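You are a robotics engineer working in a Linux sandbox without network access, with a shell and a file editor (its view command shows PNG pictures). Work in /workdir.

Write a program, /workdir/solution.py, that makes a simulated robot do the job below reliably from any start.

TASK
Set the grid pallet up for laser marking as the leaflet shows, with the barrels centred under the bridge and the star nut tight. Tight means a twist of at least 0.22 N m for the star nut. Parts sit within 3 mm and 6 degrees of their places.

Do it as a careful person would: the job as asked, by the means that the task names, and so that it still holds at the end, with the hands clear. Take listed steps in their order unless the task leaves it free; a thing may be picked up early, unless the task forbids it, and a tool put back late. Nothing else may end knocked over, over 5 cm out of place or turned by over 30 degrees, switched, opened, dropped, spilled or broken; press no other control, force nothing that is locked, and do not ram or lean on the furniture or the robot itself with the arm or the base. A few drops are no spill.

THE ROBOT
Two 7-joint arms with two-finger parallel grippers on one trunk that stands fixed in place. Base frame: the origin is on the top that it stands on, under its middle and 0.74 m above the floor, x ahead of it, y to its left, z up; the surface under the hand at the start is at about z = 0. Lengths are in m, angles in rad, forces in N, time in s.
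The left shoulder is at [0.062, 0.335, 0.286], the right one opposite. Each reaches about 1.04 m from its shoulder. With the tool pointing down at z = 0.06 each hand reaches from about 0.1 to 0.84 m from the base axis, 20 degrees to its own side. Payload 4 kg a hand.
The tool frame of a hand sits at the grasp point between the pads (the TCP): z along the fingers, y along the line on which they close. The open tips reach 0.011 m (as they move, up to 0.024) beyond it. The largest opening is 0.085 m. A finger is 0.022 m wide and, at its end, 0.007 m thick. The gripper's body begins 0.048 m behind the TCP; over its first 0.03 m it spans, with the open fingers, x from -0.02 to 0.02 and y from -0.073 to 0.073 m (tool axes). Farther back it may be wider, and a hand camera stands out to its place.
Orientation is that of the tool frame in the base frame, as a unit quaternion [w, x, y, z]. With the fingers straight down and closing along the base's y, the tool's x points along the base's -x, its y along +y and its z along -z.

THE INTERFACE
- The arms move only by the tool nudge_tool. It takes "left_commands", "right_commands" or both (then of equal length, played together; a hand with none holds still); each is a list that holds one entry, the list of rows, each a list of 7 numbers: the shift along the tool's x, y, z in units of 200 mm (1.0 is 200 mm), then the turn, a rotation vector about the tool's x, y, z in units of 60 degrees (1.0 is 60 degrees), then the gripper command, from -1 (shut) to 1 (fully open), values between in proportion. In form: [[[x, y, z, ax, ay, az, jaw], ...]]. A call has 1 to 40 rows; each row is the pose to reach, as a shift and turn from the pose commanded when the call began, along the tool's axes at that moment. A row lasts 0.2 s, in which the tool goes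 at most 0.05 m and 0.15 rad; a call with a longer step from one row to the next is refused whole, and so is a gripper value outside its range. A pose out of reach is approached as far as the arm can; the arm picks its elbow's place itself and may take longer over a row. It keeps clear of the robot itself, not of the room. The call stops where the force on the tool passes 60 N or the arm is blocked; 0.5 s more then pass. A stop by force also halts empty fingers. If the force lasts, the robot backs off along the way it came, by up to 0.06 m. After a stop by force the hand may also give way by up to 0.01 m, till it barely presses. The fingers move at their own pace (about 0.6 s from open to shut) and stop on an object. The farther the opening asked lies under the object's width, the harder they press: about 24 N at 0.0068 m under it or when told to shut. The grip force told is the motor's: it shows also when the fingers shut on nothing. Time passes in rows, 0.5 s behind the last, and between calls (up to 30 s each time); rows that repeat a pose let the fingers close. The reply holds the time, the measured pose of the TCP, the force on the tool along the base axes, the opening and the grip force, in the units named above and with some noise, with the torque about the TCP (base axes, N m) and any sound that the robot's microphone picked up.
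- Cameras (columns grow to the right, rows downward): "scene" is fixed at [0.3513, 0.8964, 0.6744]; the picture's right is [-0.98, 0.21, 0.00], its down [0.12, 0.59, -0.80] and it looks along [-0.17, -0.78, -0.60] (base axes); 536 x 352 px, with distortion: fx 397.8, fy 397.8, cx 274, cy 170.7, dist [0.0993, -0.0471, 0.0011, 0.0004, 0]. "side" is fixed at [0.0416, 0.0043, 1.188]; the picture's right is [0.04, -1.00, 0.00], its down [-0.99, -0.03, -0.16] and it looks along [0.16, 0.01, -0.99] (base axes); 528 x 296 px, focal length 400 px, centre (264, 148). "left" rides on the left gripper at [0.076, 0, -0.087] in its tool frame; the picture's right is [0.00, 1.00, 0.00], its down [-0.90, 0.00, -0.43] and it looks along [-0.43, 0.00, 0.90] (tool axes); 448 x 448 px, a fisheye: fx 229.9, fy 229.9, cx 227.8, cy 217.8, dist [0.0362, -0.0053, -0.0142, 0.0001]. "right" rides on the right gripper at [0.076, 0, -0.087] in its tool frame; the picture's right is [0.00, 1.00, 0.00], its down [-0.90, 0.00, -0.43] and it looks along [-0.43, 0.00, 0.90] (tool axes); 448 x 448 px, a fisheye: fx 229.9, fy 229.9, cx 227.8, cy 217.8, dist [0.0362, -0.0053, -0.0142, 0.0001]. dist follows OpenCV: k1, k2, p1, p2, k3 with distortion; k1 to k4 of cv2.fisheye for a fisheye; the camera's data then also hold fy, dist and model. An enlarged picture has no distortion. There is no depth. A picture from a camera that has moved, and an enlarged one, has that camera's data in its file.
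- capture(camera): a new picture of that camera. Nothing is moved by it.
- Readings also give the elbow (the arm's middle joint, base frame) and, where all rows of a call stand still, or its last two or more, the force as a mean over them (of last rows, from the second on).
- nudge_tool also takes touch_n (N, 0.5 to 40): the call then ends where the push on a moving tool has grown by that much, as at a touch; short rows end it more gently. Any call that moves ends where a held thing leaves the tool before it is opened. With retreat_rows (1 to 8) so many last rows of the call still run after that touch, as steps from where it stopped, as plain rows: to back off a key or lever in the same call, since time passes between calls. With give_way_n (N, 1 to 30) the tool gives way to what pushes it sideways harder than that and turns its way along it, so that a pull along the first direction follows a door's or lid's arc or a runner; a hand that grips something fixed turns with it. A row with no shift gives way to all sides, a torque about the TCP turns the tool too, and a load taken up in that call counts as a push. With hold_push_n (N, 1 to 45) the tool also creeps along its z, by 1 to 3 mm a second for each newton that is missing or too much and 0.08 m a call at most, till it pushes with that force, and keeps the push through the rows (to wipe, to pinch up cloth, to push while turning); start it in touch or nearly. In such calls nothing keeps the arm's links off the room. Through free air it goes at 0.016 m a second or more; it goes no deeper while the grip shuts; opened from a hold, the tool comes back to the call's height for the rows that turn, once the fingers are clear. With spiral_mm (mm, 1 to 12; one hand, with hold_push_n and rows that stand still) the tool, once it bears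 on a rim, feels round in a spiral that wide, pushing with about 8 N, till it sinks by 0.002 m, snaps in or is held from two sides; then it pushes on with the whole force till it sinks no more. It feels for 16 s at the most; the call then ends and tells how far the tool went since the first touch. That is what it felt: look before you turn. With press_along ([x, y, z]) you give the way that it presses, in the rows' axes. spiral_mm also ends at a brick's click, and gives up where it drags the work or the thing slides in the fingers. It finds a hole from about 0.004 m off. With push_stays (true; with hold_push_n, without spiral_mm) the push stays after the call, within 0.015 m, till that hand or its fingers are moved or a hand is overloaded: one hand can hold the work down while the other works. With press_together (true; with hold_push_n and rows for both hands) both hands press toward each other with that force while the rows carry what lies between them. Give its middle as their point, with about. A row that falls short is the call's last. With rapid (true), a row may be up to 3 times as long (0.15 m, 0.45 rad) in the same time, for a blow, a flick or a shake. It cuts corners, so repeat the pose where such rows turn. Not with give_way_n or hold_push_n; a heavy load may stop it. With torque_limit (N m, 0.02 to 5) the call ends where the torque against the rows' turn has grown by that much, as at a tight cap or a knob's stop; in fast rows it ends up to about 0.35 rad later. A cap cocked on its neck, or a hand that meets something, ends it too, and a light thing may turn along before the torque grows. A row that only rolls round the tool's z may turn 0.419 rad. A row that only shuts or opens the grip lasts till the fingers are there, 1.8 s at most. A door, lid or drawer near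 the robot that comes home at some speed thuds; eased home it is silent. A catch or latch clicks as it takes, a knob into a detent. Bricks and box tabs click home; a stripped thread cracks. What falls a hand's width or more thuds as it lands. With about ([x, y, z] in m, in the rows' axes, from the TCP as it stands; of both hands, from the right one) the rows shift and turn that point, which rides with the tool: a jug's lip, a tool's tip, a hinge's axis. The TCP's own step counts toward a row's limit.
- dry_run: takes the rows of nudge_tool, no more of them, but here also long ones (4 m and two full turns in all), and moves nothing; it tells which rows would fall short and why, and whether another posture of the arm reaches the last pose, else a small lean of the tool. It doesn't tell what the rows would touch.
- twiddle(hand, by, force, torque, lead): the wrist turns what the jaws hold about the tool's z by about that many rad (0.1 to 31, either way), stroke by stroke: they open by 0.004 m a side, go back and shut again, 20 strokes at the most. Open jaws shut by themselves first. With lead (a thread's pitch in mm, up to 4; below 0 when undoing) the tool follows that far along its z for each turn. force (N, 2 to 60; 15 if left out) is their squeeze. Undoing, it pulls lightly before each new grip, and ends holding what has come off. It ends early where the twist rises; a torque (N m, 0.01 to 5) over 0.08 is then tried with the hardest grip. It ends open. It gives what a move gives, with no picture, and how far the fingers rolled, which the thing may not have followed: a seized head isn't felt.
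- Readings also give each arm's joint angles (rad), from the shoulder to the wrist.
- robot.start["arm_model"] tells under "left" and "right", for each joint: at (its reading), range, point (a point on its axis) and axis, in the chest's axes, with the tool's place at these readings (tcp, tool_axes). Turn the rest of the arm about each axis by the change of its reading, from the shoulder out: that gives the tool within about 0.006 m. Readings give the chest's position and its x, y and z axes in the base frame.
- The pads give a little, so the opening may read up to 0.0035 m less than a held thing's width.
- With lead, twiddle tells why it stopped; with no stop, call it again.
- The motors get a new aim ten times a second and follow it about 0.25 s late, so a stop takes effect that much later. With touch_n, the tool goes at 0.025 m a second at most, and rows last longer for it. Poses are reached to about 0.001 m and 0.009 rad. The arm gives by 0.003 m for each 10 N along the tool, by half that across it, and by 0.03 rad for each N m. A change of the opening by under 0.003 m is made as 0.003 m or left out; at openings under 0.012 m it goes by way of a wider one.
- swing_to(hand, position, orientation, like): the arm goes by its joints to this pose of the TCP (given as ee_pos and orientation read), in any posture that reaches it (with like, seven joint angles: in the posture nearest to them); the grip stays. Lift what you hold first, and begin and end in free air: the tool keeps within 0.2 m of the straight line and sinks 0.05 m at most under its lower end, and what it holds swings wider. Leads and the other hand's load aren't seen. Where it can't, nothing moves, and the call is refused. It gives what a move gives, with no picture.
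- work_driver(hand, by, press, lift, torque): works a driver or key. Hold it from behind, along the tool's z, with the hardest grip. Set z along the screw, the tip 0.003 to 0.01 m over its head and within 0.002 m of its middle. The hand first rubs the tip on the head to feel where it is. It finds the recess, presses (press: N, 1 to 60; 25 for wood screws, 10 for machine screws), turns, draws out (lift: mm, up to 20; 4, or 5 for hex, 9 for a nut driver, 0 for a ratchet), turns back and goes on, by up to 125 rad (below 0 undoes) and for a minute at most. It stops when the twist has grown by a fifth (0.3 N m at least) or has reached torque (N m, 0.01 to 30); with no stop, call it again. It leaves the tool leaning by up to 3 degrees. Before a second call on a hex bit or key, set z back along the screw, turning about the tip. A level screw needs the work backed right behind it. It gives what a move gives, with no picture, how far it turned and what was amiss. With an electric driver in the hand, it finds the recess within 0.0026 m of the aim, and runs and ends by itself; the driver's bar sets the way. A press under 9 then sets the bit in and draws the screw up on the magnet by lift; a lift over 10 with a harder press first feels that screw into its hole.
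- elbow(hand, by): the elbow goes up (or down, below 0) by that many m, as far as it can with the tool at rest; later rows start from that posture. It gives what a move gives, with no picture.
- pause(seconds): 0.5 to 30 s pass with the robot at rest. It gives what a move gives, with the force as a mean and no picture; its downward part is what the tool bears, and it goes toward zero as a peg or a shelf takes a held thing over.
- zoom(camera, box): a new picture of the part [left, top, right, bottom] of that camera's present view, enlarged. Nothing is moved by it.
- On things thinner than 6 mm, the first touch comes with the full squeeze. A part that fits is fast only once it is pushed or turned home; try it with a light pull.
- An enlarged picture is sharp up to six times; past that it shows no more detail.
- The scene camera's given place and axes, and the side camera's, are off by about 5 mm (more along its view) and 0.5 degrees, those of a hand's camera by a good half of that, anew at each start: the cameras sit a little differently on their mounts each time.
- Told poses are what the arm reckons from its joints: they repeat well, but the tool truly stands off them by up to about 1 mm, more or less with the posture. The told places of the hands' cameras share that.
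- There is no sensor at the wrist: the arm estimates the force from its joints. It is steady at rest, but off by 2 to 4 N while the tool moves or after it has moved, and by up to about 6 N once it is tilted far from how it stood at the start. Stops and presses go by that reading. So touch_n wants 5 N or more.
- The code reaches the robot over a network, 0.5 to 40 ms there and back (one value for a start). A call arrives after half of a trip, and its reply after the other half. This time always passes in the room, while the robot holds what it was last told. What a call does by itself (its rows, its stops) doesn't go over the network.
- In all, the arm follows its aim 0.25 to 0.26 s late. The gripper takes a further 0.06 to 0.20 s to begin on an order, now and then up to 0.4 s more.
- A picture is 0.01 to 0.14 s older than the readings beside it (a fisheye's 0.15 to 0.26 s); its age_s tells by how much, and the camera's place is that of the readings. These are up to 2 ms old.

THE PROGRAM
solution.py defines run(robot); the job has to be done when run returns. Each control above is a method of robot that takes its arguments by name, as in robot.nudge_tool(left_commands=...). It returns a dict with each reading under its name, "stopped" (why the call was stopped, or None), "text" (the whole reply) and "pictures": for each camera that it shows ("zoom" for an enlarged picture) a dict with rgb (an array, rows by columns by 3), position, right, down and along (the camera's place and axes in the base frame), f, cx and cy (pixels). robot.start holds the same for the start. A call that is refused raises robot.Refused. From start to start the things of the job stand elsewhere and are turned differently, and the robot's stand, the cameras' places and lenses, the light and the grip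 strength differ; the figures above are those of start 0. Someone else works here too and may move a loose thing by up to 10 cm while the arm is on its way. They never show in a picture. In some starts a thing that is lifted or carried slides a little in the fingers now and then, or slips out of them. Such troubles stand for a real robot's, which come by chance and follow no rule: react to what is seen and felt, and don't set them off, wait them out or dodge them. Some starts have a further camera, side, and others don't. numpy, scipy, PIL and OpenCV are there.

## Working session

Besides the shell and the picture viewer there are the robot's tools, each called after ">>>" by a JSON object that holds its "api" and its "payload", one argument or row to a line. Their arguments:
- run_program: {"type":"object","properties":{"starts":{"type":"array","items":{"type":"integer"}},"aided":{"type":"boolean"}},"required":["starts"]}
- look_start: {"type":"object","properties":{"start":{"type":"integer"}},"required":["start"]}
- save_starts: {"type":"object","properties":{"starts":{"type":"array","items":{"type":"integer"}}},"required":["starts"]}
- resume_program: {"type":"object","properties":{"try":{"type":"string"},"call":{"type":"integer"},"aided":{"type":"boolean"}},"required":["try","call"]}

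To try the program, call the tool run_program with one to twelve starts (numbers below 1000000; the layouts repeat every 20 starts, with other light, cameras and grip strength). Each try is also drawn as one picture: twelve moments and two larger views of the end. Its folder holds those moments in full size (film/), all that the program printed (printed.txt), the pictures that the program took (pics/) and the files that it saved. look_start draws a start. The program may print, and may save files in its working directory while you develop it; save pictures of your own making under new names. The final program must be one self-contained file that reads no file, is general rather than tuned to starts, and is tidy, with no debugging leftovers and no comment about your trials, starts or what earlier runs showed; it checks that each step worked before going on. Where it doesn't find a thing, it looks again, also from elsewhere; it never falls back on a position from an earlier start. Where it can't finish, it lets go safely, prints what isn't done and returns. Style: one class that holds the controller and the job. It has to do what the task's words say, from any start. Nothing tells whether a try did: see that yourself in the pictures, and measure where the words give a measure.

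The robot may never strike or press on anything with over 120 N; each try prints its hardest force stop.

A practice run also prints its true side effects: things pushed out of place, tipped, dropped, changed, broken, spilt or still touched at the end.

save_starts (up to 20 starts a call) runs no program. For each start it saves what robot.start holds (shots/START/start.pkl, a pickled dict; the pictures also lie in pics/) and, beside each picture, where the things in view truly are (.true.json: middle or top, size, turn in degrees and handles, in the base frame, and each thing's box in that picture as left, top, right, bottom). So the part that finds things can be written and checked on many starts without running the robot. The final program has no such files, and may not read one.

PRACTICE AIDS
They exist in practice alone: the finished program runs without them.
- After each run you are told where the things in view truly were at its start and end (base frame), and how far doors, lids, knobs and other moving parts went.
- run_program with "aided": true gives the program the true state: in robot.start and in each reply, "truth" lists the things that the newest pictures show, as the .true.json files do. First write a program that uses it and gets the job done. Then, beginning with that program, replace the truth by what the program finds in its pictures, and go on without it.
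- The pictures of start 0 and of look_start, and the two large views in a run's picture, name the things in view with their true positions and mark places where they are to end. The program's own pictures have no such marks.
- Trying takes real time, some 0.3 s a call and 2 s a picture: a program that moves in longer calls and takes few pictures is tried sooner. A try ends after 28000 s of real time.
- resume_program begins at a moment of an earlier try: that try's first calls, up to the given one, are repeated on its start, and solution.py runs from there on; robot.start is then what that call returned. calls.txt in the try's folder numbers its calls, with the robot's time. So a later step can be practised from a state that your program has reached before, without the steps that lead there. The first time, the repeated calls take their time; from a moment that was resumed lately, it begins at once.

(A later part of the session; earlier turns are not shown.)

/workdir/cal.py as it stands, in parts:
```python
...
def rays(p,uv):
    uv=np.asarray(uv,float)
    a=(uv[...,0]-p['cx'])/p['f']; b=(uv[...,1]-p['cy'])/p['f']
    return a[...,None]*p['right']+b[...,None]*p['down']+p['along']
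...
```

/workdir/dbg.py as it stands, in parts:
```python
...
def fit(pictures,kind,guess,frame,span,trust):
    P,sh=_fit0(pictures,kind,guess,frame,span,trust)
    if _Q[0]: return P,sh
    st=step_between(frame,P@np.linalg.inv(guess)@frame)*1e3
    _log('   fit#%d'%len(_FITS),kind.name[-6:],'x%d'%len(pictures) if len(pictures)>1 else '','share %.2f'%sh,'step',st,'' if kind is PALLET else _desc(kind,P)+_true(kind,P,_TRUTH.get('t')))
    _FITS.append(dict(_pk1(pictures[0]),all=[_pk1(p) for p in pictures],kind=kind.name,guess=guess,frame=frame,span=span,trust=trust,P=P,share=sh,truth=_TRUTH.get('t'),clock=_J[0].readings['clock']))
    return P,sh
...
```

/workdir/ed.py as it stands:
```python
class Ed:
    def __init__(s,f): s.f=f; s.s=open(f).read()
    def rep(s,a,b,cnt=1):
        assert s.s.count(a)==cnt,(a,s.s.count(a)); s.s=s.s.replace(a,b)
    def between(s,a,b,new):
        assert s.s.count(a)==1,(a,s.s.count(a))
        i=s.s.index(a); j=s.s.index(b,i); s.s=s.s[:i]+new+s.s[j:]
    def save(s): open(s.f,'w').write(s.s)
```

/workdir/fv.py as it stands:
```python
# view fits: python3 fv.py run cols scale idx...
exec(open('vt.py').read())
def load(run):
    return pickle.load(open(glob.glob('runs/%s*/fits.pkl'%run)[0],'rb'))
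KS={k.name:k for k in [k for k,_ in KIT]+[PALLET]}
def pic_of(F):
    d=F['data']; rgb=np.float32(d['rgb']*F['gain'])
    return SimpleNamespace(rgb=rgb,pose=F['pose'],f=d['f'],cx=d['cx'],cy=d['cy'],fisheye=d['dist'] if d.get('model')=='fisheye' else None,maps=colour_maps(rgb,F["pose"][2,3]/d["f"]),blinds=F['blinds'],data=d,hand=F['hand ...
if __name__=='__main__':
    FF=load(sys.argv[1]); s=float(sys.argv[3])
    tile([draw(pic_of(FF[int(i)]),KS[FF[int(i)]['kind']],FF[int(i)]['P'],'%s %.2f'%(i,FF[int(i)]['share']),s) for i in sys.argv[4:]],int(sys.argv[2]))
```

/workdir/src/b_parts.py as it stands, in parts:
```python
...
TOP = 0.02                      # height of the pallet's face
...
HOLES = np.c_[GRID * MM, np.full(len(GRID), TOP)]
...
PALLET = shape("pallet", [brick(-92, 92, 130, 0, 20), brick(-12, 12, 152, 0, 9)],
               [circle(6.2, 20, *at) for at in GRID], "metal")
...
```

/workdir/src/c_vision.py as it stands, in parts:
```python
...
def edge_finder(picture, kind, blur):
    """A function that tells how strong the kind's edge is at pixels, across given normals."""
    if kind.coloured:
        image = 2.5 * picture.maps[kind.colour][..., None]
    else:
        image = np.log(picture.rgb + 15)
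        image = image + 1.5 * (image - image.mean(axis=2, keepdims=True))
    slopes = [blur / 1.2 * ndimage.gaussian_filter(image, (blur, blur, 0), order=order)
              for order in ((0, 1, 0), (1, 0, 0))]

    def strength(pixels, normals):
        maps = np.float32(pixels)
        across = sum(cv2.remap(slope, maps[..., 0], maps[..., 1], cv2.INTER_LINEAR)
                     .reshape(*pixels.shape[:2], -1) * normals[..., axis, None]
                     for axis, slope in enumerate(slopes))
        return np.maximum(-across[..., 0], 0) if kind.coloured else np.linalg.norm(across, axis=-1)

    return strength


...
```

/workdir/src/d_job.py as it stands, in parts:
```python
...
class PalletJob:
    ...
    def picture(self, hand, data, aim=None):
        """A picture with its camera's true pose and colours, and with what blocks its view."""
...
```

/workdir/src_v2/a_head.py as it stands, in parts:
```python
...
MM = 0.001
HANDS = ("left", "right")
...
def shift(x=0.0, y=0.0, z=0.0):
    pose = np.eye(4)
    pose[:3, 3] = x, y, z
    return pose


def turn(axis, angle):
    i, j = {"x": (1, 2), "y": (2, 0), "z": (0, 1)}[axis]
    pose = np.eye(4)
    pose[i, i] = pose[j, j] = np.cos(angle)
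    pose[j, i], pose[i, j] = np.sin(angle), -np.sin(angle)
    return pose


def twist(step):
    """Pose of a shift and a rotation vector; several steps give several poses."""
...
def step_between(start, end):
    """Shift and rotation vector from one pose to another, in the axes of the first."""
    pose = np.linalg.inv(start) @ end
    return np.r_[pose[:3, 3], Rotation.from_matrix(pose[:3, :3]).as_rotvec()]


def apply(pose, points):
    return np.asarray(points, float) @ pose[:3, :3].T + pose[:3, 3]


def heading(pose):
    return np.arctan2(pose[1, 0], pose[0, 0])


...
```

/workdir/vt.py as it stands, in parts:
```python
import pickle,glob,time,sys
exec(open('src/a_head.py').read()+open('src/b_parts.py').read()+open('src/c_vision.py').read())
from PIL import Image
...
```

```bash
cd /workdir && cat > er3.py <<'E'
exec(open('fv.py').read().split("if __name__")[0])
np.set_printoptions(precision=1,suppress=True)
C=np.eye(4); a=np.arctan2(.43,.903); C[:3]=np.c_[[0,1,0],[-np.cos(a),0,-np.sin(a)],[-np.sin(a),0,np.cos(a)],[.076,0,-.087]]
for run,h in [a.split(':') for a in sys.argv[1:]]:
    FF=[F for F in load(run) if F['hand']==h]
    for F in FF[:4]+FF[4:60:4]:
        d=F['data']; T=np.eye(4); T[:3]=np.c_[d['right'],d['down'],d['along'],d['position']]; N=d['tool']@C
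        print(run[-7:],'tool',np.int32(d['tool'][:3,3]*1e3),'yaw %4d'%np.degrees(heading(d['tool'])),'base',(T-N)[:3,3]*1e3,'tool',(T-N)[:3,3]@d['tool'][:3,:3]*1e3,'rot',step_between(N,T)[3:]*1e3)
E
python3 er3.py 018_start50:left 016_start4:right; cat runs/018_start50/pics/$(ls runs/018_start50/pics | grep json | grep -v true| sed -n 12p)
```

```text
start50 tool [404 122 221] yaw -145 base [-0.1 -1.1 -0.7] tool [ 0.7 -0.8  0.7] rot [-0.1  2.  -2. ]
start50 tool [381 138 114] yaw -105 base [-0.3 -0.8 -0.4] tool [0.8 0.1 0.4] rot [-0.2  2.5 -1.4]
start50 tool [358  62 115] yaw   72 base [ 0.2 -0.3 -0.4] tool [-0.2  0.3  0.4] rot [ 0.7  0.8 -1.8]
start50 tool [337  78 219] yaw   32 base [ 0.4 -0.4 -0.5] tool [0.2 0.5 0.5] rot [ 0.3  1.4 -2.3]
start50 tool [546 371 118] yaw   33 base [ 0.5 -0.5 -0.6] tool [0.2 0.7 0.6] rot [-1.5 -0.3 -1.6]
start50 tool [389 121 124] yaw  -44 base [ 0.5 -0.6 -0.8] tool [0.8 0.1 0.9] rot [-2.6  0.5 -2.4]
start50 tool [392   0  80] yaw  -45 base [ 0.1 -0.8 -0.6] tool [0.6 0.4 0.6] rot [-2.3  0.2 -1.1]
start50 tool [312  79  83] yaw  -45 base [ 0.3 -0.5 -0.3] tool [0.6 0.1 0.2] rot [-0.8  2.  -1.2]
start50 tool [310  78  52] yaw  -44 base [ 0.4 -1.  -0.6] tool [1.  0.4 0.6] rot [-2.   0.6 -1.9]
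start50 tool [507 491 116] yaw  -34 base [ 0.5 -0.7 -0.5] tool [0.8 0.3 0.5] rot [-1.9  0.1 -1.9]
start50 tool [308 161 125] yaw  -44 base [ 0.3 -0.7 -0.4] tool [0.7 0.3 0.5] rot [ 0.2  0.6 -1.4]
start50 tool [389  60 137] yaw  -90 base [ 0.1 -0.8 -0.4] tool [ 0.8 -0.1  0.4] rot [-0.5  1.2 -0.4]
start50 tool [307 119  82] yaw  -89 base [-0.2 -0.8 -0.4] tool [0.8 0.2 0.4] rot [-1.   0.1 -1.1]
start50 tool [ 198 -119  124] yaw   32 base [ 0.6 -0.3 -0.2] tool [0.3 0.5 0.2] rot [-0.7  0.  -0.4]
start50 tool [361  31 104] yaw    0 base [ 0.4 -0.5 -0.4] tool [0.4 0.5 0.4] rot [ 0.1 -0.3 -2.7]
start50 tool [ 316 -247   44] yaw    0 base [ 0.4 -0.5 -0.5] tool [0.4 0.5 0.5] rot [-0.5 -0.2 -1.3]
start50 tool [371 126 159] yaw   71 base [ 0.4 -0.2 -0.4] tool [-0.   0.4  0.4] rot [ 1.  -0.5 -1.1]
start50 tool [149 -73  31] yaw  144 base [-0.2 -0.2 -0.5] tool [ 0.1 -0.3  0.5] rot [-0.3  1.1 -0.4]
_start4 tool [357 -63 222] yaw  -72 base [ 0.5 -0.8  1.1] tool [ 0.9 -0.2 -1.1] rot [-1.8  2.3  0.2]
_start4 tool [334 -79 114] yaw  -32 base [ 0.4 -1.2  1.3] tool [ 1.   0.8 -1.3] rot [-2.6 -1.1  0.5]
_start4 tool [ 401 -123  114] yaw  145 base [-0.3 -0.9  1.4] tool [-0.2 -0.9 -1.4] rot [1.7 0.2 0.5]
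_start4 tool [ 378 -139  220] yaw  105 base [-0.4 -0.7  1.3] tool [-0.6 -0.5 -1.3] rot [-0.1 -0.3  0.1]
_start4 tool [202  59 117] yaw  -67 base [ 0.2 -1.3  1.2] tool [ 1.3  0.3 -1.2] rot [-2.4  1.4  0.4]
_start4 tool [ 389 -199  125] yaw   45 base [ 0.4 -0.9  1.4] tool [-0.3  0.9 -1.4] rot [-0.7 -1.9  0.7]
_start4 tool [ 310 -119   83] yaw   45 base [ 0.3 -0.7  1.4] tool [-0.3  0.7 -1.4] rot [-1.  -1.3 -1.2]
_start4 tool [309 -39  81] yaw   45 base [ 0.5 -0.8  0.8] tool [-0.2  0.9 -0.8] rot [-1.3 -2.1  0.7]
_start4 tool [ 67 187  26] yaw   14 base [ 0.6 -1.2  1.4] tool [ 0.3  1.3 -1.4] rot [-2.3 -2.4 -0.6]
_start4 tool [ 315 -442  114] yaw    7 base [ 0.5 -1.3  1.3] tool [ 0.2  1.4 -1.3] rot [-2.1 -2.8 -0.6]
_start4 tool [ 413 -169  147] yaw    0 base [ 0.5 -1.   1.2] tool [ 0.4  1.  -1.2] rot [-1.7 -1.8 -0.8]
_start4 tool [ 410 -107   97] yaw    0 base [ 0.4 -1.1  1.2] tool [ 0.2  1.1 -1.2] rot [-2.  -0.2 -0.3]
_start4 tool [ 387 -141  127] yaw   90 base [ 0.1 -0.7  1.2] tool [-0.7  0.1 -1.2] rot [ 0.8 -1.4 -0. ]
{"position": [0.2299, -0.6638, 0.3895], "right": [-0.8898, -0.4564, -0.0008], "down": [-0.4127, 0.8039, 0.4282], "along": [-0.1949, 0.3814, -0.9037], "f": 229.9, "cx": 227.8, "cy": 217.8, "fy": 229.9, "dist": [0.0362, -0.0053, -0.0142, 0.0001], "model": "fisheye", "age_s": 0.208}
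```

```bash
cd /workdir && cat > er4.py <<'E'
exec(open('fv.py').read().split("if __name__")[0])
np.set_printoptions(precision=1,suppress=True)
C=np.eye(4); a=np.arctan2(.43,.903); C[:3]=np.c_[[0,1,0],[-np.cos(a),0,-np.sin(a)],[-np.sin(a),0,np.cos(a)],[.076,0,-.087]]
def cam(F,mode):
    d=F['data']; T=np.eye(4); T[:3]=np.c_[d['right'],d['down'],d['along'],d['position']]
    if mode=='tool': return d['tool']@C
    if mode=='hyb': T[:3,3]=d['tool'][:3,3]-T[:3,:3]@np.linalg.inv(C)[:3,3]
    return T
for f in sorted(glob.glob('runs/01[68]*/fits.pkl')):
  for h in HANDS:
    FF=[F for F in pickle.load(open(f,'rb')) if F['hand']==h]; V=FF[:4]
    G=[F for F in FF[4:] if 'span' in F and F['trust'][0]==.003 and F['share']>.45]
    H=[F for F in FF[4:] if 'span' in F and F['trust'][0]==.02 and F['share']>.45 and len(F.get('all',[0]))==1 and F['truth']]
    if len(G)<4 or V[3]['kind']!='pallet' or V[3]['trust'][0]!=.02: continue
    out=f.split('/')[1][-7:]+h[0]
    for mode in ('told','tool','hyb'):
        def misses(g):
            grid=apply(shift(*g[6:8])@turn('z',g[8]),HOLES); r=[g[:3]/.004,g[3:6]/.006]
            for F in V:
                c=cam(F,mode)@twist(g[:6]); rays=apply(np.linalg.inv(F['pose'])@F['P'],HOLES)@c[:3,:3].T
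                r.append((c[:3,3]+rays*(TOP-c[2,3])/rays[:,2:]-grid)[:,:2].ravel()/MM)
            return np.concatenate(r)
        s=least_squares(misses,np.r_[np.zeros(6),V[0]['P'][:2,3],0],x_scale=MM)
        y=[apply(np.linalg.inv(F['data']['tool'])@cam(F,mode)@twist(s.x[:6])@np.linalg.inv(F['pose'])@F['P'],KS[F['kind']].middle)[1]*1e3 for F in G]
        out+=' | %s rms %.2f pal %s y %.1f±%.1f'%(mode,s.fun[6:].std(),(s.x[6:8]*1e3+5)%10-5,np.mean(y),np.std(y))
    print(out)
E
python3 er4.py
```

```text
_start2r | told rms 0.15 pal [ 1.1 -0.8] y 0.4±0.6 | tool rms 0.17 pal [1.3 0.6] y 0.5±0.2 | hyb rms 0.15 pal [1.2 0.3] y 0.2±0.2
_start4l | told rms 0.18 pal [0.4 0.2] y 0.3±0.5 | tool rms 0.15 pal [ 0.1 -0.4] y 0.4±0.4 | hyb rms 0.17 pal [-0.1 -0.2] y 0.5±0.4
_start4r | told rms 0.15 pal [-0.3 -0.6] y 1.4±0.5 | tool rms 0.17 pal [0.  0.1] y 0.7±0.2 | hyb rms 0.15 pal [-0.2  0.2] y 0.8±0.2
_start7r | told rms 0.19 pal [-0.8  0.1] y -0.3±0.4 | tool rms 0.20 pal [-0.1 -0.9] y 0.4±0.2 | hyb rms 0.19 pal [-0.2 -0.8] y 0.4±0.2
_start8l | told rms 0.14 pal [ 0.2 -1.2] y 0.6±0.5 | tool rms 0.20 pal [ 0.3 -0.4] y 0.6±0.2 | hyb rms 0.15 pal [ 0.3 -0.4] y 0.5±0.2
_start9r | told rms 0.18 pal [-1.4  1.5] y 0.4±0.8 | tool rms 0.22 pal [-0.6  0.9] y 0.7±0.1 | hyb rms 0.24 pal [-0.6  0.8] y 0.7±0.2
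start46l | told rms 0.45 pal [ 0.7 -0.2] y -0.1±0.6 | tool rms 0.49 pal [0.7 0.5] y -0.1±0.4 | hyb rms 0.47 pal [0.6 0.4] y -0.1±0.4
start46r | told rms 0.10 pal [-1.   0.2] y 0.3±0.6 | tool rms 0.08 pal [-0.1  0.2] y 0.2±0.2 | hyb rms 0.05 pal [-0.2  0.1] y 0.1±0.2
start47r | told rms 0.14 pal [-0.5  0.8] y -0.2±0.5 | tool rms 0.15 pal [ 0. -0.] y 0.3±0.3 | hyb rms 0.15 pal [0.1 0.1] y 0.3±0.2
start50l | told rms 0.32 pal [ 0.1 -0.4] y 1.0±0.6 | tool rms 0.38 pal [0.1 0.1] y 1.2±0.3 | hyb rms 0.37 pal [0.1 0.2] y 1.2±0.3
```

```bash
cd /workdir && python3 - <<'E'
s=open('er4.py').read()
s=s.replace("('told','tool','hyb')","('hyb',)").replace("        out+=' | %s rms","""        def err(F):
            k=KS[F['kind']]; c=cam(F,mode)@twist(s.x[:6]); m=apply(c@np.linalg.inv(F['pose'])@F['P'],k.middle); t=np.array(min([t['centre'] for t in F['truth'] if t['name']==k.name],key=lambda c:np.linalg.norm(m-c)))
            m=c[:3,3]+(m-c[:3,3])*(t[2]-c[2,3])/(m[2]-c[2,3]); return (m-t)@F['data']['tool'][:3,:3]*1e3
        def gerr(F):
            c=cam(F,mode)@twist(s.x[:6]); g=F['frame'][:3,3]; m=apply(c@np.linalg.inv(F['pose'])@F['P']@np.linalg.inv(F['guess']),g); t=g.copy(); t[:2]=np.round(t[:2],2); return (m-t)@F['data']['tool'][:3,:3]*1e3
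        Q=[F for F in FF[4:] if F['kind']=='pallet' and F['share']>.5]
        out+=' hover %s±%s goal %s±%s corr %s'%(np.mean([err(F) for F in H],0)[:2],np.std([err(F) for F in H],0)[:2],np.mean([gerr(F) for F in Q],0),np.std([gerr(F) for F in Q],0)[:2],s.x[:6]*1e3)
        out+=' | %s rms""")
exec(s)
E
```

```text
_start2r hover [0.6 0.1]±[0.7 0.6] goal [ 0.8  0.5 -0.1]±[0.3 0.3] corr [ 2.5 -0.4 -1.4 -4.8 -6.2 -3.3] | hyb rms 0.15 pal [1.2 0.3] y 0.2±0.2
_start4l hover [-0.2  0.5]±[0.5 0.3] goal [-0.2  0.4 -0.2]±[0.2 0.2] corr [-2.4 -1.1 -2.3  0.9 -0.9 -0.2] | hyb rms 0.17 pal [-0.1 -0.2] y 0.5±0.4
_start4r hover [-0.3  0.2]±[0.4 0.3] goal [-0.2  0.4 -0.4]±[0.2 0.1] corr [ 0.9  0.3  4.8  1.2 -3.7 -1.9] | hyb rms 0.15 pal [-0.2  0.2] y 0.8±0.2
_start7r hover [-0.4  0.9]±[0.5 0.4] goal [-0.1  0.5 -0.4]±[0.1 0.1] corr [ 2.5 -0.2  5.3  0.3  1.9  1.4] | hyb rms 0.19 pal [-0.2 -0.8] y 0.4±0.2
_start8l hover [-0.4  0.2]±[0.5 0.4] goal [-0.2  0.2  0. ]±[0.2 0.2] corr [-0.4  3.8  0.2 -3.5  0.2 -0.3] | hyb rms 0.15 pal [ 0.3 -0.4] y 0.5±0.2
_start9r hover [-0.5 -0.1]±[0.7 0.8] goal [ 1.  -0.2 -0.7]±[0.3 0.4] corr [-0.5 -1.5  2.9  2.2 -0.7  0.4] | hyb rms 0.24 pal [-0.6  0.8] y 0.7±0.2
start46l hover [-0.3 -0.5]±[0.9 0.5] goal [-0.  -0.3 -1.9]±[0.6 0.3] corr [-2.8 -1.9 -3.5 -4.4 -1.9 -0.5] | hyb rms 0.47 pal [0.6 0.4] y -0.1±0.4
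start46r hover [-0.3  0. ]±[0.3 0.3] goal [-0.1  0.1 -0.3]±[0.1 0.1] corr [ 3.6  1.3  4.3 -0.9  3.1  1.4] | hyb rms 0.05 pal [-0.2  0.1] y 0.1±0.2
start47r hover [-0.3  0.1]±[0.3 0.3] goal [ 0.   0.1 -0.8]±[0.1 0.1] corr [ 0.5  0.1 -6.3  1.2 -6.5 -3.2] | hyb rms 0.15 pal [0.1 0.1] y 0.3±0.2
start50l hover [-0.3  0.9]±[0.5 0.3] goal [ 0.2  0.9 -1.6]±[0.2 0.1] corr [ 1.8  1.8 -8.1  0.5 -2.4 -1.1] | hyb rms 0.37 pal [0.1 0.2] y 1.2±0.3
```

```bash
cd /workdir && cat > er5.py <<'E'
exec(open('er4.py').read().split("for f in sorted")[0])
for run,h in [('018_start50','left'),('018_start46','left'),('016_start9','right'),('016_start4','right'),('018_start47','right')]:
    FF=[F for F in load(run) if F['hand']==h]; V=FF[:4]; PP=[pic_of(F) for F in V]
    G=[F for F in FF[4:] if 'span' in F and F['trust'][0]==.003 and F['share']>.45]
    corr=np.eye(4); pal=V[0]['guess']
    for rnd in range(3):
        W=[]
        for F,p in zip(V,PP):
            p.pose=cam(F,'hyb')@corr
            seen,sh=fit([p],PALLET,pal,pal,(.014,.014,0,0,0,.06) if rnd==0 else np.zeros(6),(0.02,0.02,0.02,0.03,0.03,0.1)); W.append((F,np.linalg.inv(p.pose)@seen,sh))
        def misses(g):
            grid=apply(shift(*g[6:8])@turn('z',g[8]),HOLES); r=[g[:3]/.004,g[3:6]/.006]
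            for F,rel,_ in W:
                c=cam(F,'hyb')@twist(g[:6]); rays=apply(rel,HOLES)@c[:3,:3].T
                r.append((c[:3,3]+rays*(TOP-c[2,3])/rays[:,2:]-grid)[:,:2].ravel()/MM)
            return np.concatenate(r)
        s=least_squares(misses,np.r_[np.zeros(6),pal[:2,3],0],x_scale=MM); corr=twist(s.x[:6]); pal=shift(*s.x[6:8])@turn('z',s.x[8])
        y=[apply(np.linalg.inv(F['data']['tool'])@cam(F,'hyb')@corr@np.linalg.inv(F['pose'])@F['P'],KS[F['kind']].middle)[1]*1e3 for F in G]
        print(run,h,rnd,s.x*1e3,'rms %.2f'%s.fun[6:].std(),[round(w[2],2) for w in W],'y %.1f'%np.mean(y))
E
python3 er5.py
```

```text
018_start50 left 0 [  1.7   1.8  -8.2   0.4  -2.2  -1.  370.1 100.2  -2.4] rms 0.36 [np.float64(0.73), np.float64(0.7), np.float64(0.69), np.float64(0.7)] y 1.2
018_start50 left 1 [  2.1   1.4  -8.1  -0.7  -3.1  -1.6 370.  100.2  -2.9] rms 0.31 [np.float64(0.73), np.float64(0.71), np.float64(0.69), np.float64(0.71)] y 1.4
018_start50 left 2 [  1.8   1.5  -8.1  -0.4  -2.4  -1.2 370.1 100.2  -2.6] rms 0.36 [np.float64(0.73), np.float64(0.71), np.float64(0.69), np.float64(0.71)] y 1.2
018_start46 left 0 [ -2.9  -2.1  -3.5  -4.8  -1.7  -0.4 370.5  50.4   2.3] rms 0.46 [np.float64(0.65), np.float64(0.65), np.float64(0.6), np.float64(0.59)] y -0.1
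018_start46 left 1 [ -3.1  -2.5  -3.5  -6.   -0.8   0.  370.5  50.4   2.6] rms 0.49 [np.float64(0.65), np.float64(0.66), np.float64(0.6), np.float64(0.59)] y -0.3
018_start46 left 2 [ -3.1  -2.5  -3.5  -6.1  -1.   -0.1 370.5  50.4   2.9] rms 0.50 [np.float64(0.65), np.float64(0.66), np.float64(0.6), np.float64(0.59)] y -0.2
016_start9 right 0 [ -0.5  -1.5   2.9   2.2  -0.7   0.4 369.4   0.8   8.8] rms 0.24 [np.float64(0.83), np.float64(0.8), np.float64(0.82), np.float64(0.84)] y 0.7
016_start9 right 1 [ -0.5  -1.5   2.9   2.4  -0.7   0.4 369.4   0.8   8.7] rms 0.24 [np.float64(0.83), np.float64(0.8), np.float64(0.82), np.float64(0.84)] y 0.7
016_start9 right 2 [ -0.5  -1.5   2.9   2.4  -0.7   0.4 369.4   0.8   8.7] rms 0.24 [np.float64(0.83), np.float64(0.8), np.float64(0.82), np.float64(0.84)] y 0.7
016_start4 right 0 [  0.9   0.3   4.8   1.2  -3.7  -1.9 369.8 -99.8   0.8] rms 0.16 [np.float64(0.86), np.float64(0.81), np.float64(0.85), np.float64(0.87)] y 0.8
016_start4 right 1 [  1.    0.4   4.8   1.3  -4.   -2.  369.8 -99.8   0.4] rms 0.15 [np.float64(0.86), np.float64(0.81), np.float64(0.84), np.float64(0.87)] y 0.9
016_start4 right 2 [  1.    0.4   4.8   1.4  -4.   -2.1 369.8 -99.7   0.5] rms 0.14 [np.float64(0.86), np.float64(0.81), np.float64(0.84), np.float64(0.87)] y 0.9
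018_start47 right 0 [  0.5   0.1  -6.3   1.3  -6.6  -3.3 370.1   0.   -0.5] rms 0.15 [np.float64(0.87), np.float64(0.83), np.float64(0.87), np.float64(0.89)] y 0.3
018_start47 right 1 [  0.6   0.1  -6.3   1.3  -6.9  -3.4 370.1   0.1  -0.6] rms 0.13 [np.float64(0.87), np.float64(0.84), np.float64(0.88), np.float64(0.89)] y 0.4
018_start47 right 2 [  0.7   0.1  -6.3   1.3  -6.9  -3.5 370.1   0.1  -0.6] rms 0.14 [np.float64(0.87), np.float64(0.84), np.float64(0.88), np.float64(0.89)] y 0.4
```

```bash
cd /workdir && python3 fv.py 018_start46 2 1.3 5 6
```

```text
(no output)
```

View /workdir/m.png

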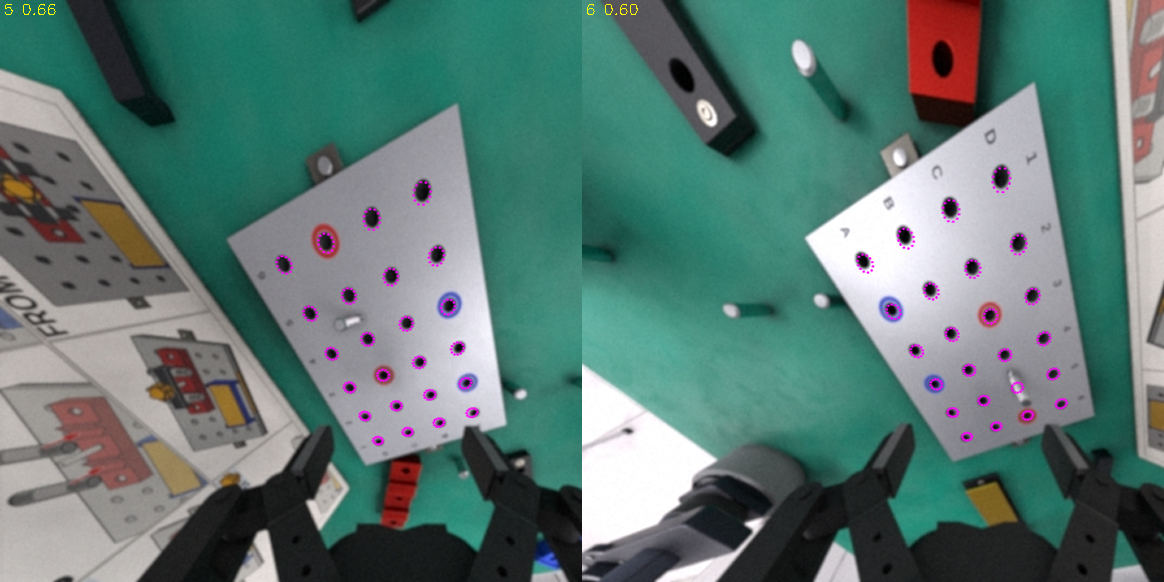

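```bash
cd /workdir && python3 - <<'E'
from ed import Ed
c=Ed('src/c_vision.py')
c.rep('''        image = 2.5 * picture.maps[kind.colour][..., None]
    else:''','''        image = 2.5 * picture.maps[kind.colour][..., None]
    elif kind is PALLET:
        image = 2 * picture.rgb / (cv2.GaussianBlur(picture.rgb, (0, 0), 25) + 15)
    else:''')
c.save()
E
sed -i 's/for rnd in range(3)/for rnd in range(1)/; s/\[round(w\[2\],2) for w in W\]/[int(100*w[2]) for w in W]/' er5.py; python3 er5.py
```

```text
018_start50 left 0 [  1.2   2.2  -6.5   3.   -0.9  -0.7 369.7 100.4   0.2] rms 0.12 [88, 86, 84, 87] y 0.8
018_start46 left 0 [ -2.3  -1.6  -1.2  -1.9  -3.7  -1.5 370.1  50.8   2.3] rms 0.09 [85, 84, 81, 83] y 0.3
016_start9 right 0 [ -0.7  -1.2   3.7   3.9  -0.3   0.9 369.4   0.8   8.1] rms 0.23 [92, 90, 91, 92] y 0.6
016_start4 right 0 [  0.7   0.8   5.7   3.5  -2.8  -1.4 369.8 -99.7   0.3] rms 0.10 [92, 90, 91, 92] y 0.6
018_start47 right 0 [  0.7   0.2  -5.7   2.4  -7.1  -3.3 370.1   0.1  -1.1] rms 0.11 [93, 90, 92, 93] y 0.4
```

```bash
cd /workdir && grep -n -B2 -A3 -E "22[67]\.[0-9]" runs/018_start47/calls.txt | cut -c1-260 | head -20; ls runs/018_start47 | head -20; grep -rl "dry_run" --include=*.py . | head; grep -rh -A6 "dry" runs/0*/printed.txt | cut -c1-400 | head -20
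```

```text
142-142 224.4 s zoom
143-143 225.7 s nudge_tool
144:144 227.2 s nudge_tool
145-145 228.2 s pause
146-146 228.2 s zoom
147-147 229.4 s pause
calls.txt
film
film.png
fits.pkl
log.txt
pics
printed.txt
seek.pkl
solution.py
./runs/006_start0/solution.py
./runs/005_start0/solution.py
```

```bash
cd /workdir && ls && wc -l src/* && cat build.sh && cat src/a_head.py src/b_parts.py
```

```text
build.sh
cal.py
cals.pkl
dbg.py
dd.py
dev1.py
ed.py
er.py
er2.py
er3.py
er4.py
er5.py
fv.py
kin.py
ld.py
lg.sh
lib0.py
m.png
m1.png
m_scene.png
m_side.png
mont.py
ortho.py
pics
rf.py
runs
shots
sm.py
solution.py
src
src_v1
src_v2
start0
t0.py
t1.py
tp.py
tp2.py
tp3.py
vc.py
vs.py
vt.py
vt1.py
vt2.py
vt3.py
vt4.py
vt5.py
vt6.py
vt7.py
vt8.py
x_drop.py
  124 src/a_head.py
  138 src/b_parts.py
  320 src/c_vision.py
  797 src/d_job.py
 1379 total
#!/bin/bash
cd /workdir; cat src/a_head.py src/b_parts.py src/c_vision.py src/d_job.py > solution.py
[ "$1" = final ] || cat dbg.py $1 >> solution.py
python3 -c "import ast;ast.parse(open('solution.py').read())"; wc -l solution.py
"""Set the grid pallet up for laser marking, in the order of the leaflet.

Four pins go into the ringed holes, the vee block onto the red pins and the nest onto the blue
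ones, the tag into the nest, the barrels into the vees, the bridge onto the stud, and the star nut
is screwed down on it.

The hand cameras are calibrated on the pallet's hole grid. Each part is found by its shape, measured
again in the fingers just above its place, set down by touch and looked at afterwards.
Lengths are in m and angles in rad; a pose is a 4 x 4 matrix.
"""
import itertools
from types import SimpleNamespace

import cv2
import numpy as np
from scipy import ndimage
from scipy.optimize import least_squares
from scipy.spatial import ConvexHull
from scipy.spatial.transform import Rotation

MM = 0.001
HANDS = ("left", "right")
SIDE = {"left": 1, "right": -1}
OTHER = {"left": "right", "right": "left"}


# ------------------------------------------------------------------------------------ geometry

def shift(x=0.0, y=0.0, z=0.0):
    pose = np.eye(4)
    pose[:3, 3] = x, y, z
    return pose


def turn(axis, angle):
    i, j = {"x": (1, 2), "y": (2, 0), "z": (0, 1)}[axis]
    pose = np.eye(4)
    pose[i, i] = pose[j, j] = np.cos(angle)
    pose[j, i], pose[i, j] = np.sin(angle), -np.sin(angle)
    return pose


def twist(step):
    """Pose of a shift and a rotation vector; several steps give several poses."""
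    step = np.asarray(step, float)
    pose = np.broadcast_to(np.eye(4), step.shape[:-1] + (4, 4)).copy()
    pose[..., :3, :3] = Rotation.from_rotvec(step[..., 3:]).as_matrix()
    pose[..., :3, 3] = step[..., :3]
    return pose


def step_between(start, end):
    """Shift and rotation vector from one pose to another, in the axes of the first."""
    pose = np.linalg.inv(start) @ end
    return np.r_[pose[:3, 3], Rotation.from_matrix(pose[:3, :3]).as_rotvec()]


def apply(pose, points):
    return np.asarray(points, float) @ pose[:3, :3].T + pose[:3, 3]


def heading(pose):
    return np.arctan2(pose[1, 0], pose[0, 0])


def apart(a, b):
    """Distance of two poses as seen from above."""
    return np.hypot(*(a[:2, 3] - b[:2, 3]))


def hand_pose(point, yaw, lean=0.0):
    """Fingers down at a point, the camera on the side `yaw`; `lean` lowers the camera's side."""
    return shift(*point) @ turn("z", yaw) @ turn("y", lean) @ turn("x", np.pi)


def tip_reach(width):
    """How far the finger tips stand beyond the TCP at this opening."""
    return 0.024 - 0.057 + np.sqrt(0.057 ** 2 - (width / 2 - 0.0058) ** 2)


def packed(boxes):
    """Boxes, each a pose, half sizes and a rounding added to these, as three arrays."""
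    return tuple(np.array(column) for column in zip(*boxes))


def box_distance(points, boxes):
    """Distance of each point to each of the packed boxes; below 0 inside."""
    poses, halves, roundings = boxes
    beyond = np.abs((points - poses[:, None, :3, 3]) @ poses[:, :3, :3]) - halves[:, None]
    outside = np.sqrt((np.maximum(beyond, 0) ** 2).sum(axis=2))
    return (outside + np.minimum(beyond.max(axis=2), 0)).T - roundings


def rod(start, end, radius):
    """A capsule as a box for box_distance."""
    start, end = np.array(start, float), np.array(end, float)
    pose = shift(*(start + end) / 2)
    pose[:3, :3] = Rotation.align_vectors([end - start], [[0, 0, 1]])[0].as_matrix()
    return pose, (0, 0, np.linalg.norm(end - start) / 2), radius


def finger_boxes(tool, width):
    """The fingers and the gripper's body as boxes that block its camera's view."""
    tip, half = tip_reach(width), width / 2
    boxes = [(tool @ shift(z=-0.075), (0.02, 0.073, 0.027), 0.0)]
    for side in (1, -1):
        boxes += [(tool @ shift(0, side * (half + 0.007), tip - 0.04), (0.011, 0.0065, 0.04), 0.0),
                  (tool @ shift(0, side * (half + 0.025), tip - 0.06), (0.018, 0.02, 0.02), 0.0)]
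    return boxes


def hand_balls(width):
    """Balls (x, y, z, radius) in the tool frame that fill the gripper, its camera and the wrist."""
    tip, half = tip_reach(width), width / 2
    finger = [(x, half + 0.003, tip - 0.003, 0.003) for x in (-0.008, 0, 0.008)]
    finger += [(x, half + 0.0065, tip - z, 0.0065)
               for x in (-0.005, 0.005) for z in (0.013, 0.023, 0.033)]
    finger += [(x, half + 0.016, tip - 0.052, 0.012) for x in (-0.005, 0.005)]
    finger += [(0, 0.034 + half / 2, -0.047, 0.018), (0, 0.052, -0.067, 0.021),
               (0.06, 0.03, -0.153, 0.025)]
    middle = [(0, 0, -0.072, 0.024), (-0.045, 0, -0.1, 0.022), (0.08, 0, -0.1, 0.021)]
    middle += [(0, 0, -z, 0.042) for z in (0.12, 0.16, 0.2, 0.25)]
    return np.vstack([finger, np.array(finger) * (1, -1, 1, 1), middle])


# --------------------------------------------------------------------------------------- parts

def brick(x0, x1, y, z0, z1):
    """Corners of a box, given in mm, that reaches y to either side."""
    return np.array(list(itertools.product((x0, x1), (-y, y), (z0, z1)))) * MM


def circle(radius, z, x=0.0, y=0.0):
    """Points of a level circle, given in mm."""
    angle = np.linspace(0, 2 * np.pi, 24, endpoint=False)
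    return np.c_[x + radius * np.cos(angle), y + radius * np.sin(angle), np.full(24, z)] * MM


def lathed(*rings, x=0.0, y=0.0):
    """An upright round body from its rings (radius, z), given in mm."""
    return np.vstack([circle(radius, z, x, y) for radius, z in rings])


def both_ends(*solids):
    return [solid * (sign, 1, 1) for solid in solids for sign in (1, -1)]


def shape(name, solids, rims, colour, rests=(), period=np.pi, roll=2 * np.pi, **more):
    """A thing as convex solids and as rims: circles that run anticlockwise when they are in view.

    colour is the map of colour_maps that shows it; period and roll are the turns about z and x
    after which it looks the same. rests are its other ways to lie, each with the quarter turns that
    bring it upright. jaws are the ways in which the pads hold it, the usual one first, and stand
    is the height at which its holder bears it.
    """
    corners = np.vstack(solids)
    low, high = corners.min(axis=0), corners.max(axis=0)
    middle = (low + high) / 2
    poses = [pose @ shift(*-middle) for pose in [np.eye(4)] + [pose for pose, _ in rests]]
    same = [turn("z", yaw) @ turn("x", angle) for yaw in np.arange(0, 6.28, period)
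            for angle in np.arange(0, 6.28, roll)]
    return SimpleNamespace(
        name=name, solids=solids, rims=rims, colour=colour, corners=corners, middle=middle,
        half=(high - low) / 2, period=period, same=shift(*middle) @ np.array(same) @ shift(*-middle),
        rests=[shift(z=-apply(pose, corners)[:, 2].min()) @ pose for pose in poses],
        turns=[0] + [turns for _, turns in rests], coloured=colour in ("red", "blue", "yellow", "knob"),
        **{"rounding": 0.0, "axle": None, "stand": 0.0, **more})


def jaw(axes, width, offsets, heights):
    """The lines on which the pads can close, their opening and the spots for their middle, in mm."""
    spots = [(sign * offset * MM, 0, height * MM) for height in heights for offset in offsets
             for sign in ((1, -1) if offset else (1,))]
    return SimpleNamespace(axes=np.vstack([axes, np.negative(axes)]), width=width * MM, spots=spots)


def spokes(count, first=0.0):
    angle = first + np.arange(count) * np.pi / count
    return np.c_[np.cos(angle), np.sin(angle), np.zeros(count)]


def boxes_of(kind, pose):
    """A thing as boxes for box_distance."""
    solids = [kind.corners] if kind.rounding else kind.solids
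    return [(pose @ shift(*(solid.min(axis=0) + solid.max(axis=0)) / 2),
             np.ptp(solid, axis=0) / 2 - kind.rounding, kind.rounding) for solid in solids]


def levelled(kind, pose, up):
    """A pose turned about the part's middle, by the least angle, so that a direction points up."""
    axis = np.cross(pose[:3, :3] @ up / np.linalg.norm(up), Z)
    sine, middle = np.linalg.norm(axis) + 1e-12, apply(pose, kind.middle)
    return shift(*middle) @ twist([0, 0, 0, *axis * np.arcsin(sine) / sine]) @ shift(*-middle) @ pose


def bottom_of(kind, pose):
    return apply(pose, kind.corners)[:, 2].min()


def loose_part(kind, pose):
    """A part that lies at this pose: how far it is from upright, and whether it lies flat."""
    poses = pose @ kind.same
    match = poses[:, 2, :3] @ np.array(kind.rests)[:, 2, :3].T
    index, rest = np.unravel_index(match.argmax(), match.shape)
    pose, level = poses[index], levelled(kind, poses[index], kind.rests[rest][2, :3])
    change = (level - pose)[:3, :3] @ (np.diag(kind.half) if kind.axle is None else kind.axle * kind.half)
    flat = np.abs(change).max() < 0.002
    if flat:
        sink = min(np.subtract((0, TOP, kind.stand), bottom_of(kind, level)), key=abs)
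        pose = shift(z=sink if abs(sink) < 0.003 else 0) @ level
    return SimpleNamespace(kind=kind, pose=pose, turns=kind.turns[rest], flat=flat, placed=False, sure=False)


GRID = np.array(list(itertools.product(np.arange(-60, 61, 40), np.arange(-100, 101, 40))))
TOP = 0.02                      # height of the pallet's face
STUD_TOP = 0.085
SOCKET = 0.012                  # depth of its holes
HOLES = np.c_[GRID * MM, np.full(len(GRID), TOP)]
X, Y, Z = np.eye(3)
LYING, ON_SIDE, OVER = turn("y", np.pi / 2), turn("x", np.pi / 2), turn("x", np.pi)
TUMBLED = [(LYING, 1), (ON_SIDE, 2), (OVER, 2)]

PALLET = shape("pallet", [brick(-92, 92, 130, 0, 20), brick(-12, 12, 152, 0, 9)],
               [circle(6.2, 20, *at) for at in GRID], "metal")
LEAFLET = shape("leaflet", [brick(0, 40, 210, 0, 1)], [], "sheet")
RACK = shape("pin rack", [brick(-85, 85, 15, 0, 13)], [], "grey")
TRAY = shape("tray", [brick(-108, 108, 30, 0, 5)], [], "sheet")
PIN = shape("locating pin", [lathed((4.65, 0), (6, 1.4), (6, 28.6), (4.65, 30))],
            [circle(4.65, 30), circle(6, 28.6), circle(4.65, 0)[::-1], circle(6, 1.4)[::-1]],
            "steel", [(LYING, 1)], np.pi / 8, np.pi, rounding=0.004, axle=Z,
            jaws=[jaw(spokes(8), 12, [0], [24, 18, 12, 6]), jaw(Z, 30, [0], [15])])
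VEE = shape("vee block",
            [brick(-74, 74, 20, 0, 20)] + both_ends(
                np.vstack([brick(19, 30, 20, 19, 20), brick(19, 22, 20, 27, 28)]),
                np.vstack([brick(30, 41, 20, 19, 20), brick(38, 41, 20, 27, 28)])),
            [circle(6.5, 20, -60), circle(5, 20), circle(6.5, 20, 60)], "red", TUMBLED,
            jaws=[jaw(Y, 40, [0, 15, 30, 55], [11]), jaw(Z, 20, [0, 60], [10])])
NEST = shape("plate nest",
             [brick(-50, 50, 19, 0, 20)] + both_ends(
                 brick(49.5, 59.5, 29.5, 0, 22), brick(56, 59.5, 29.5, 0, 26.4),
                 brick(50, 56, 1.5, 0, 26.4) + (0, 0.028, 0),
                 brick(50, 56, 1.5, 0, 26.4) - (0, 0.028, 0)),
             [circle(6.5, 20, -40), circle(6.5, 20, 40)], "blue", TUMBLED,
             jaws=[jaw(Y, 38, [0, 20, 32], [11]), jaw(Z, 20, [0, 25], [10])])
TAG = shape("blank tag", [brick(-55, 55, 25, 0, 3)], [], "yellow", roll=np.pi, stand=0.014,
            jaws=[jaw(Y, 50, [0, 20, 35], [1])])
BARREL = shape("sensor barrel", [apply(LYING, lathed((8, -35), (9, -34), (9, 34), (8, 35)))],
               [apply(LYING, circle(8, 35)), apply(LYING, circle(8, -35)[::-1])],
               "steel", [(LYING, 1)], roll=np.pi / 8, rounding=0.007, axle=X, stand=0.009,
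               jaws=[jaw(spokes(8)[:, ::-1], 18, [0, 10, 18, 26], [2]), jaw(X, 70, [0], [2])])
BRIDGE = shape("clamp bridge", [brick(-47, 47, 10, 9, 19)] + both_ends(brick(40, 47, 10, 0, 10)),
               [circle(4.8, 19), brick(-47, 47, 10, 19, 19)[[0, 4, 6, 2]]], "dark", TUMBLED,
               jaws=[jaw(Y, 20, [0, 15, 30], [13]), jaw(Z, 10, [0, 24], [14])])
NUT = shape("star nut",
            [lathed((9, 0), (9, 11)), lathed((12.5, 10), (12.5, 24), (11.3, 25))] + [
                lathed((4.6, 10), (6, 11.4), (6, 22.6), (4.6, 24),
                       x=13 * np.cos(at), y=13 * np.sin(at))
                for at in np.arange(6) * np.pi / 3],
            [], "knob", [(turn("z", np.pi / 2) @ ON_SIDE, 1), (OVER, 2)], np.pi / 3, rounding=0.01,
            jaws=[jaw(spokes(3, np.pi / 6), 34.5, [0], [15]), jaw(spokes(3), 38, [0], [15]),
                  jaw(Z, 25, [0], [12.5])])
KIT = [(VEE, 1), (NEST, 1), (TAG, 1), (NUT, 1), (BARREL, 2), (BRIDGE, 1), (PIN, 4)]
```

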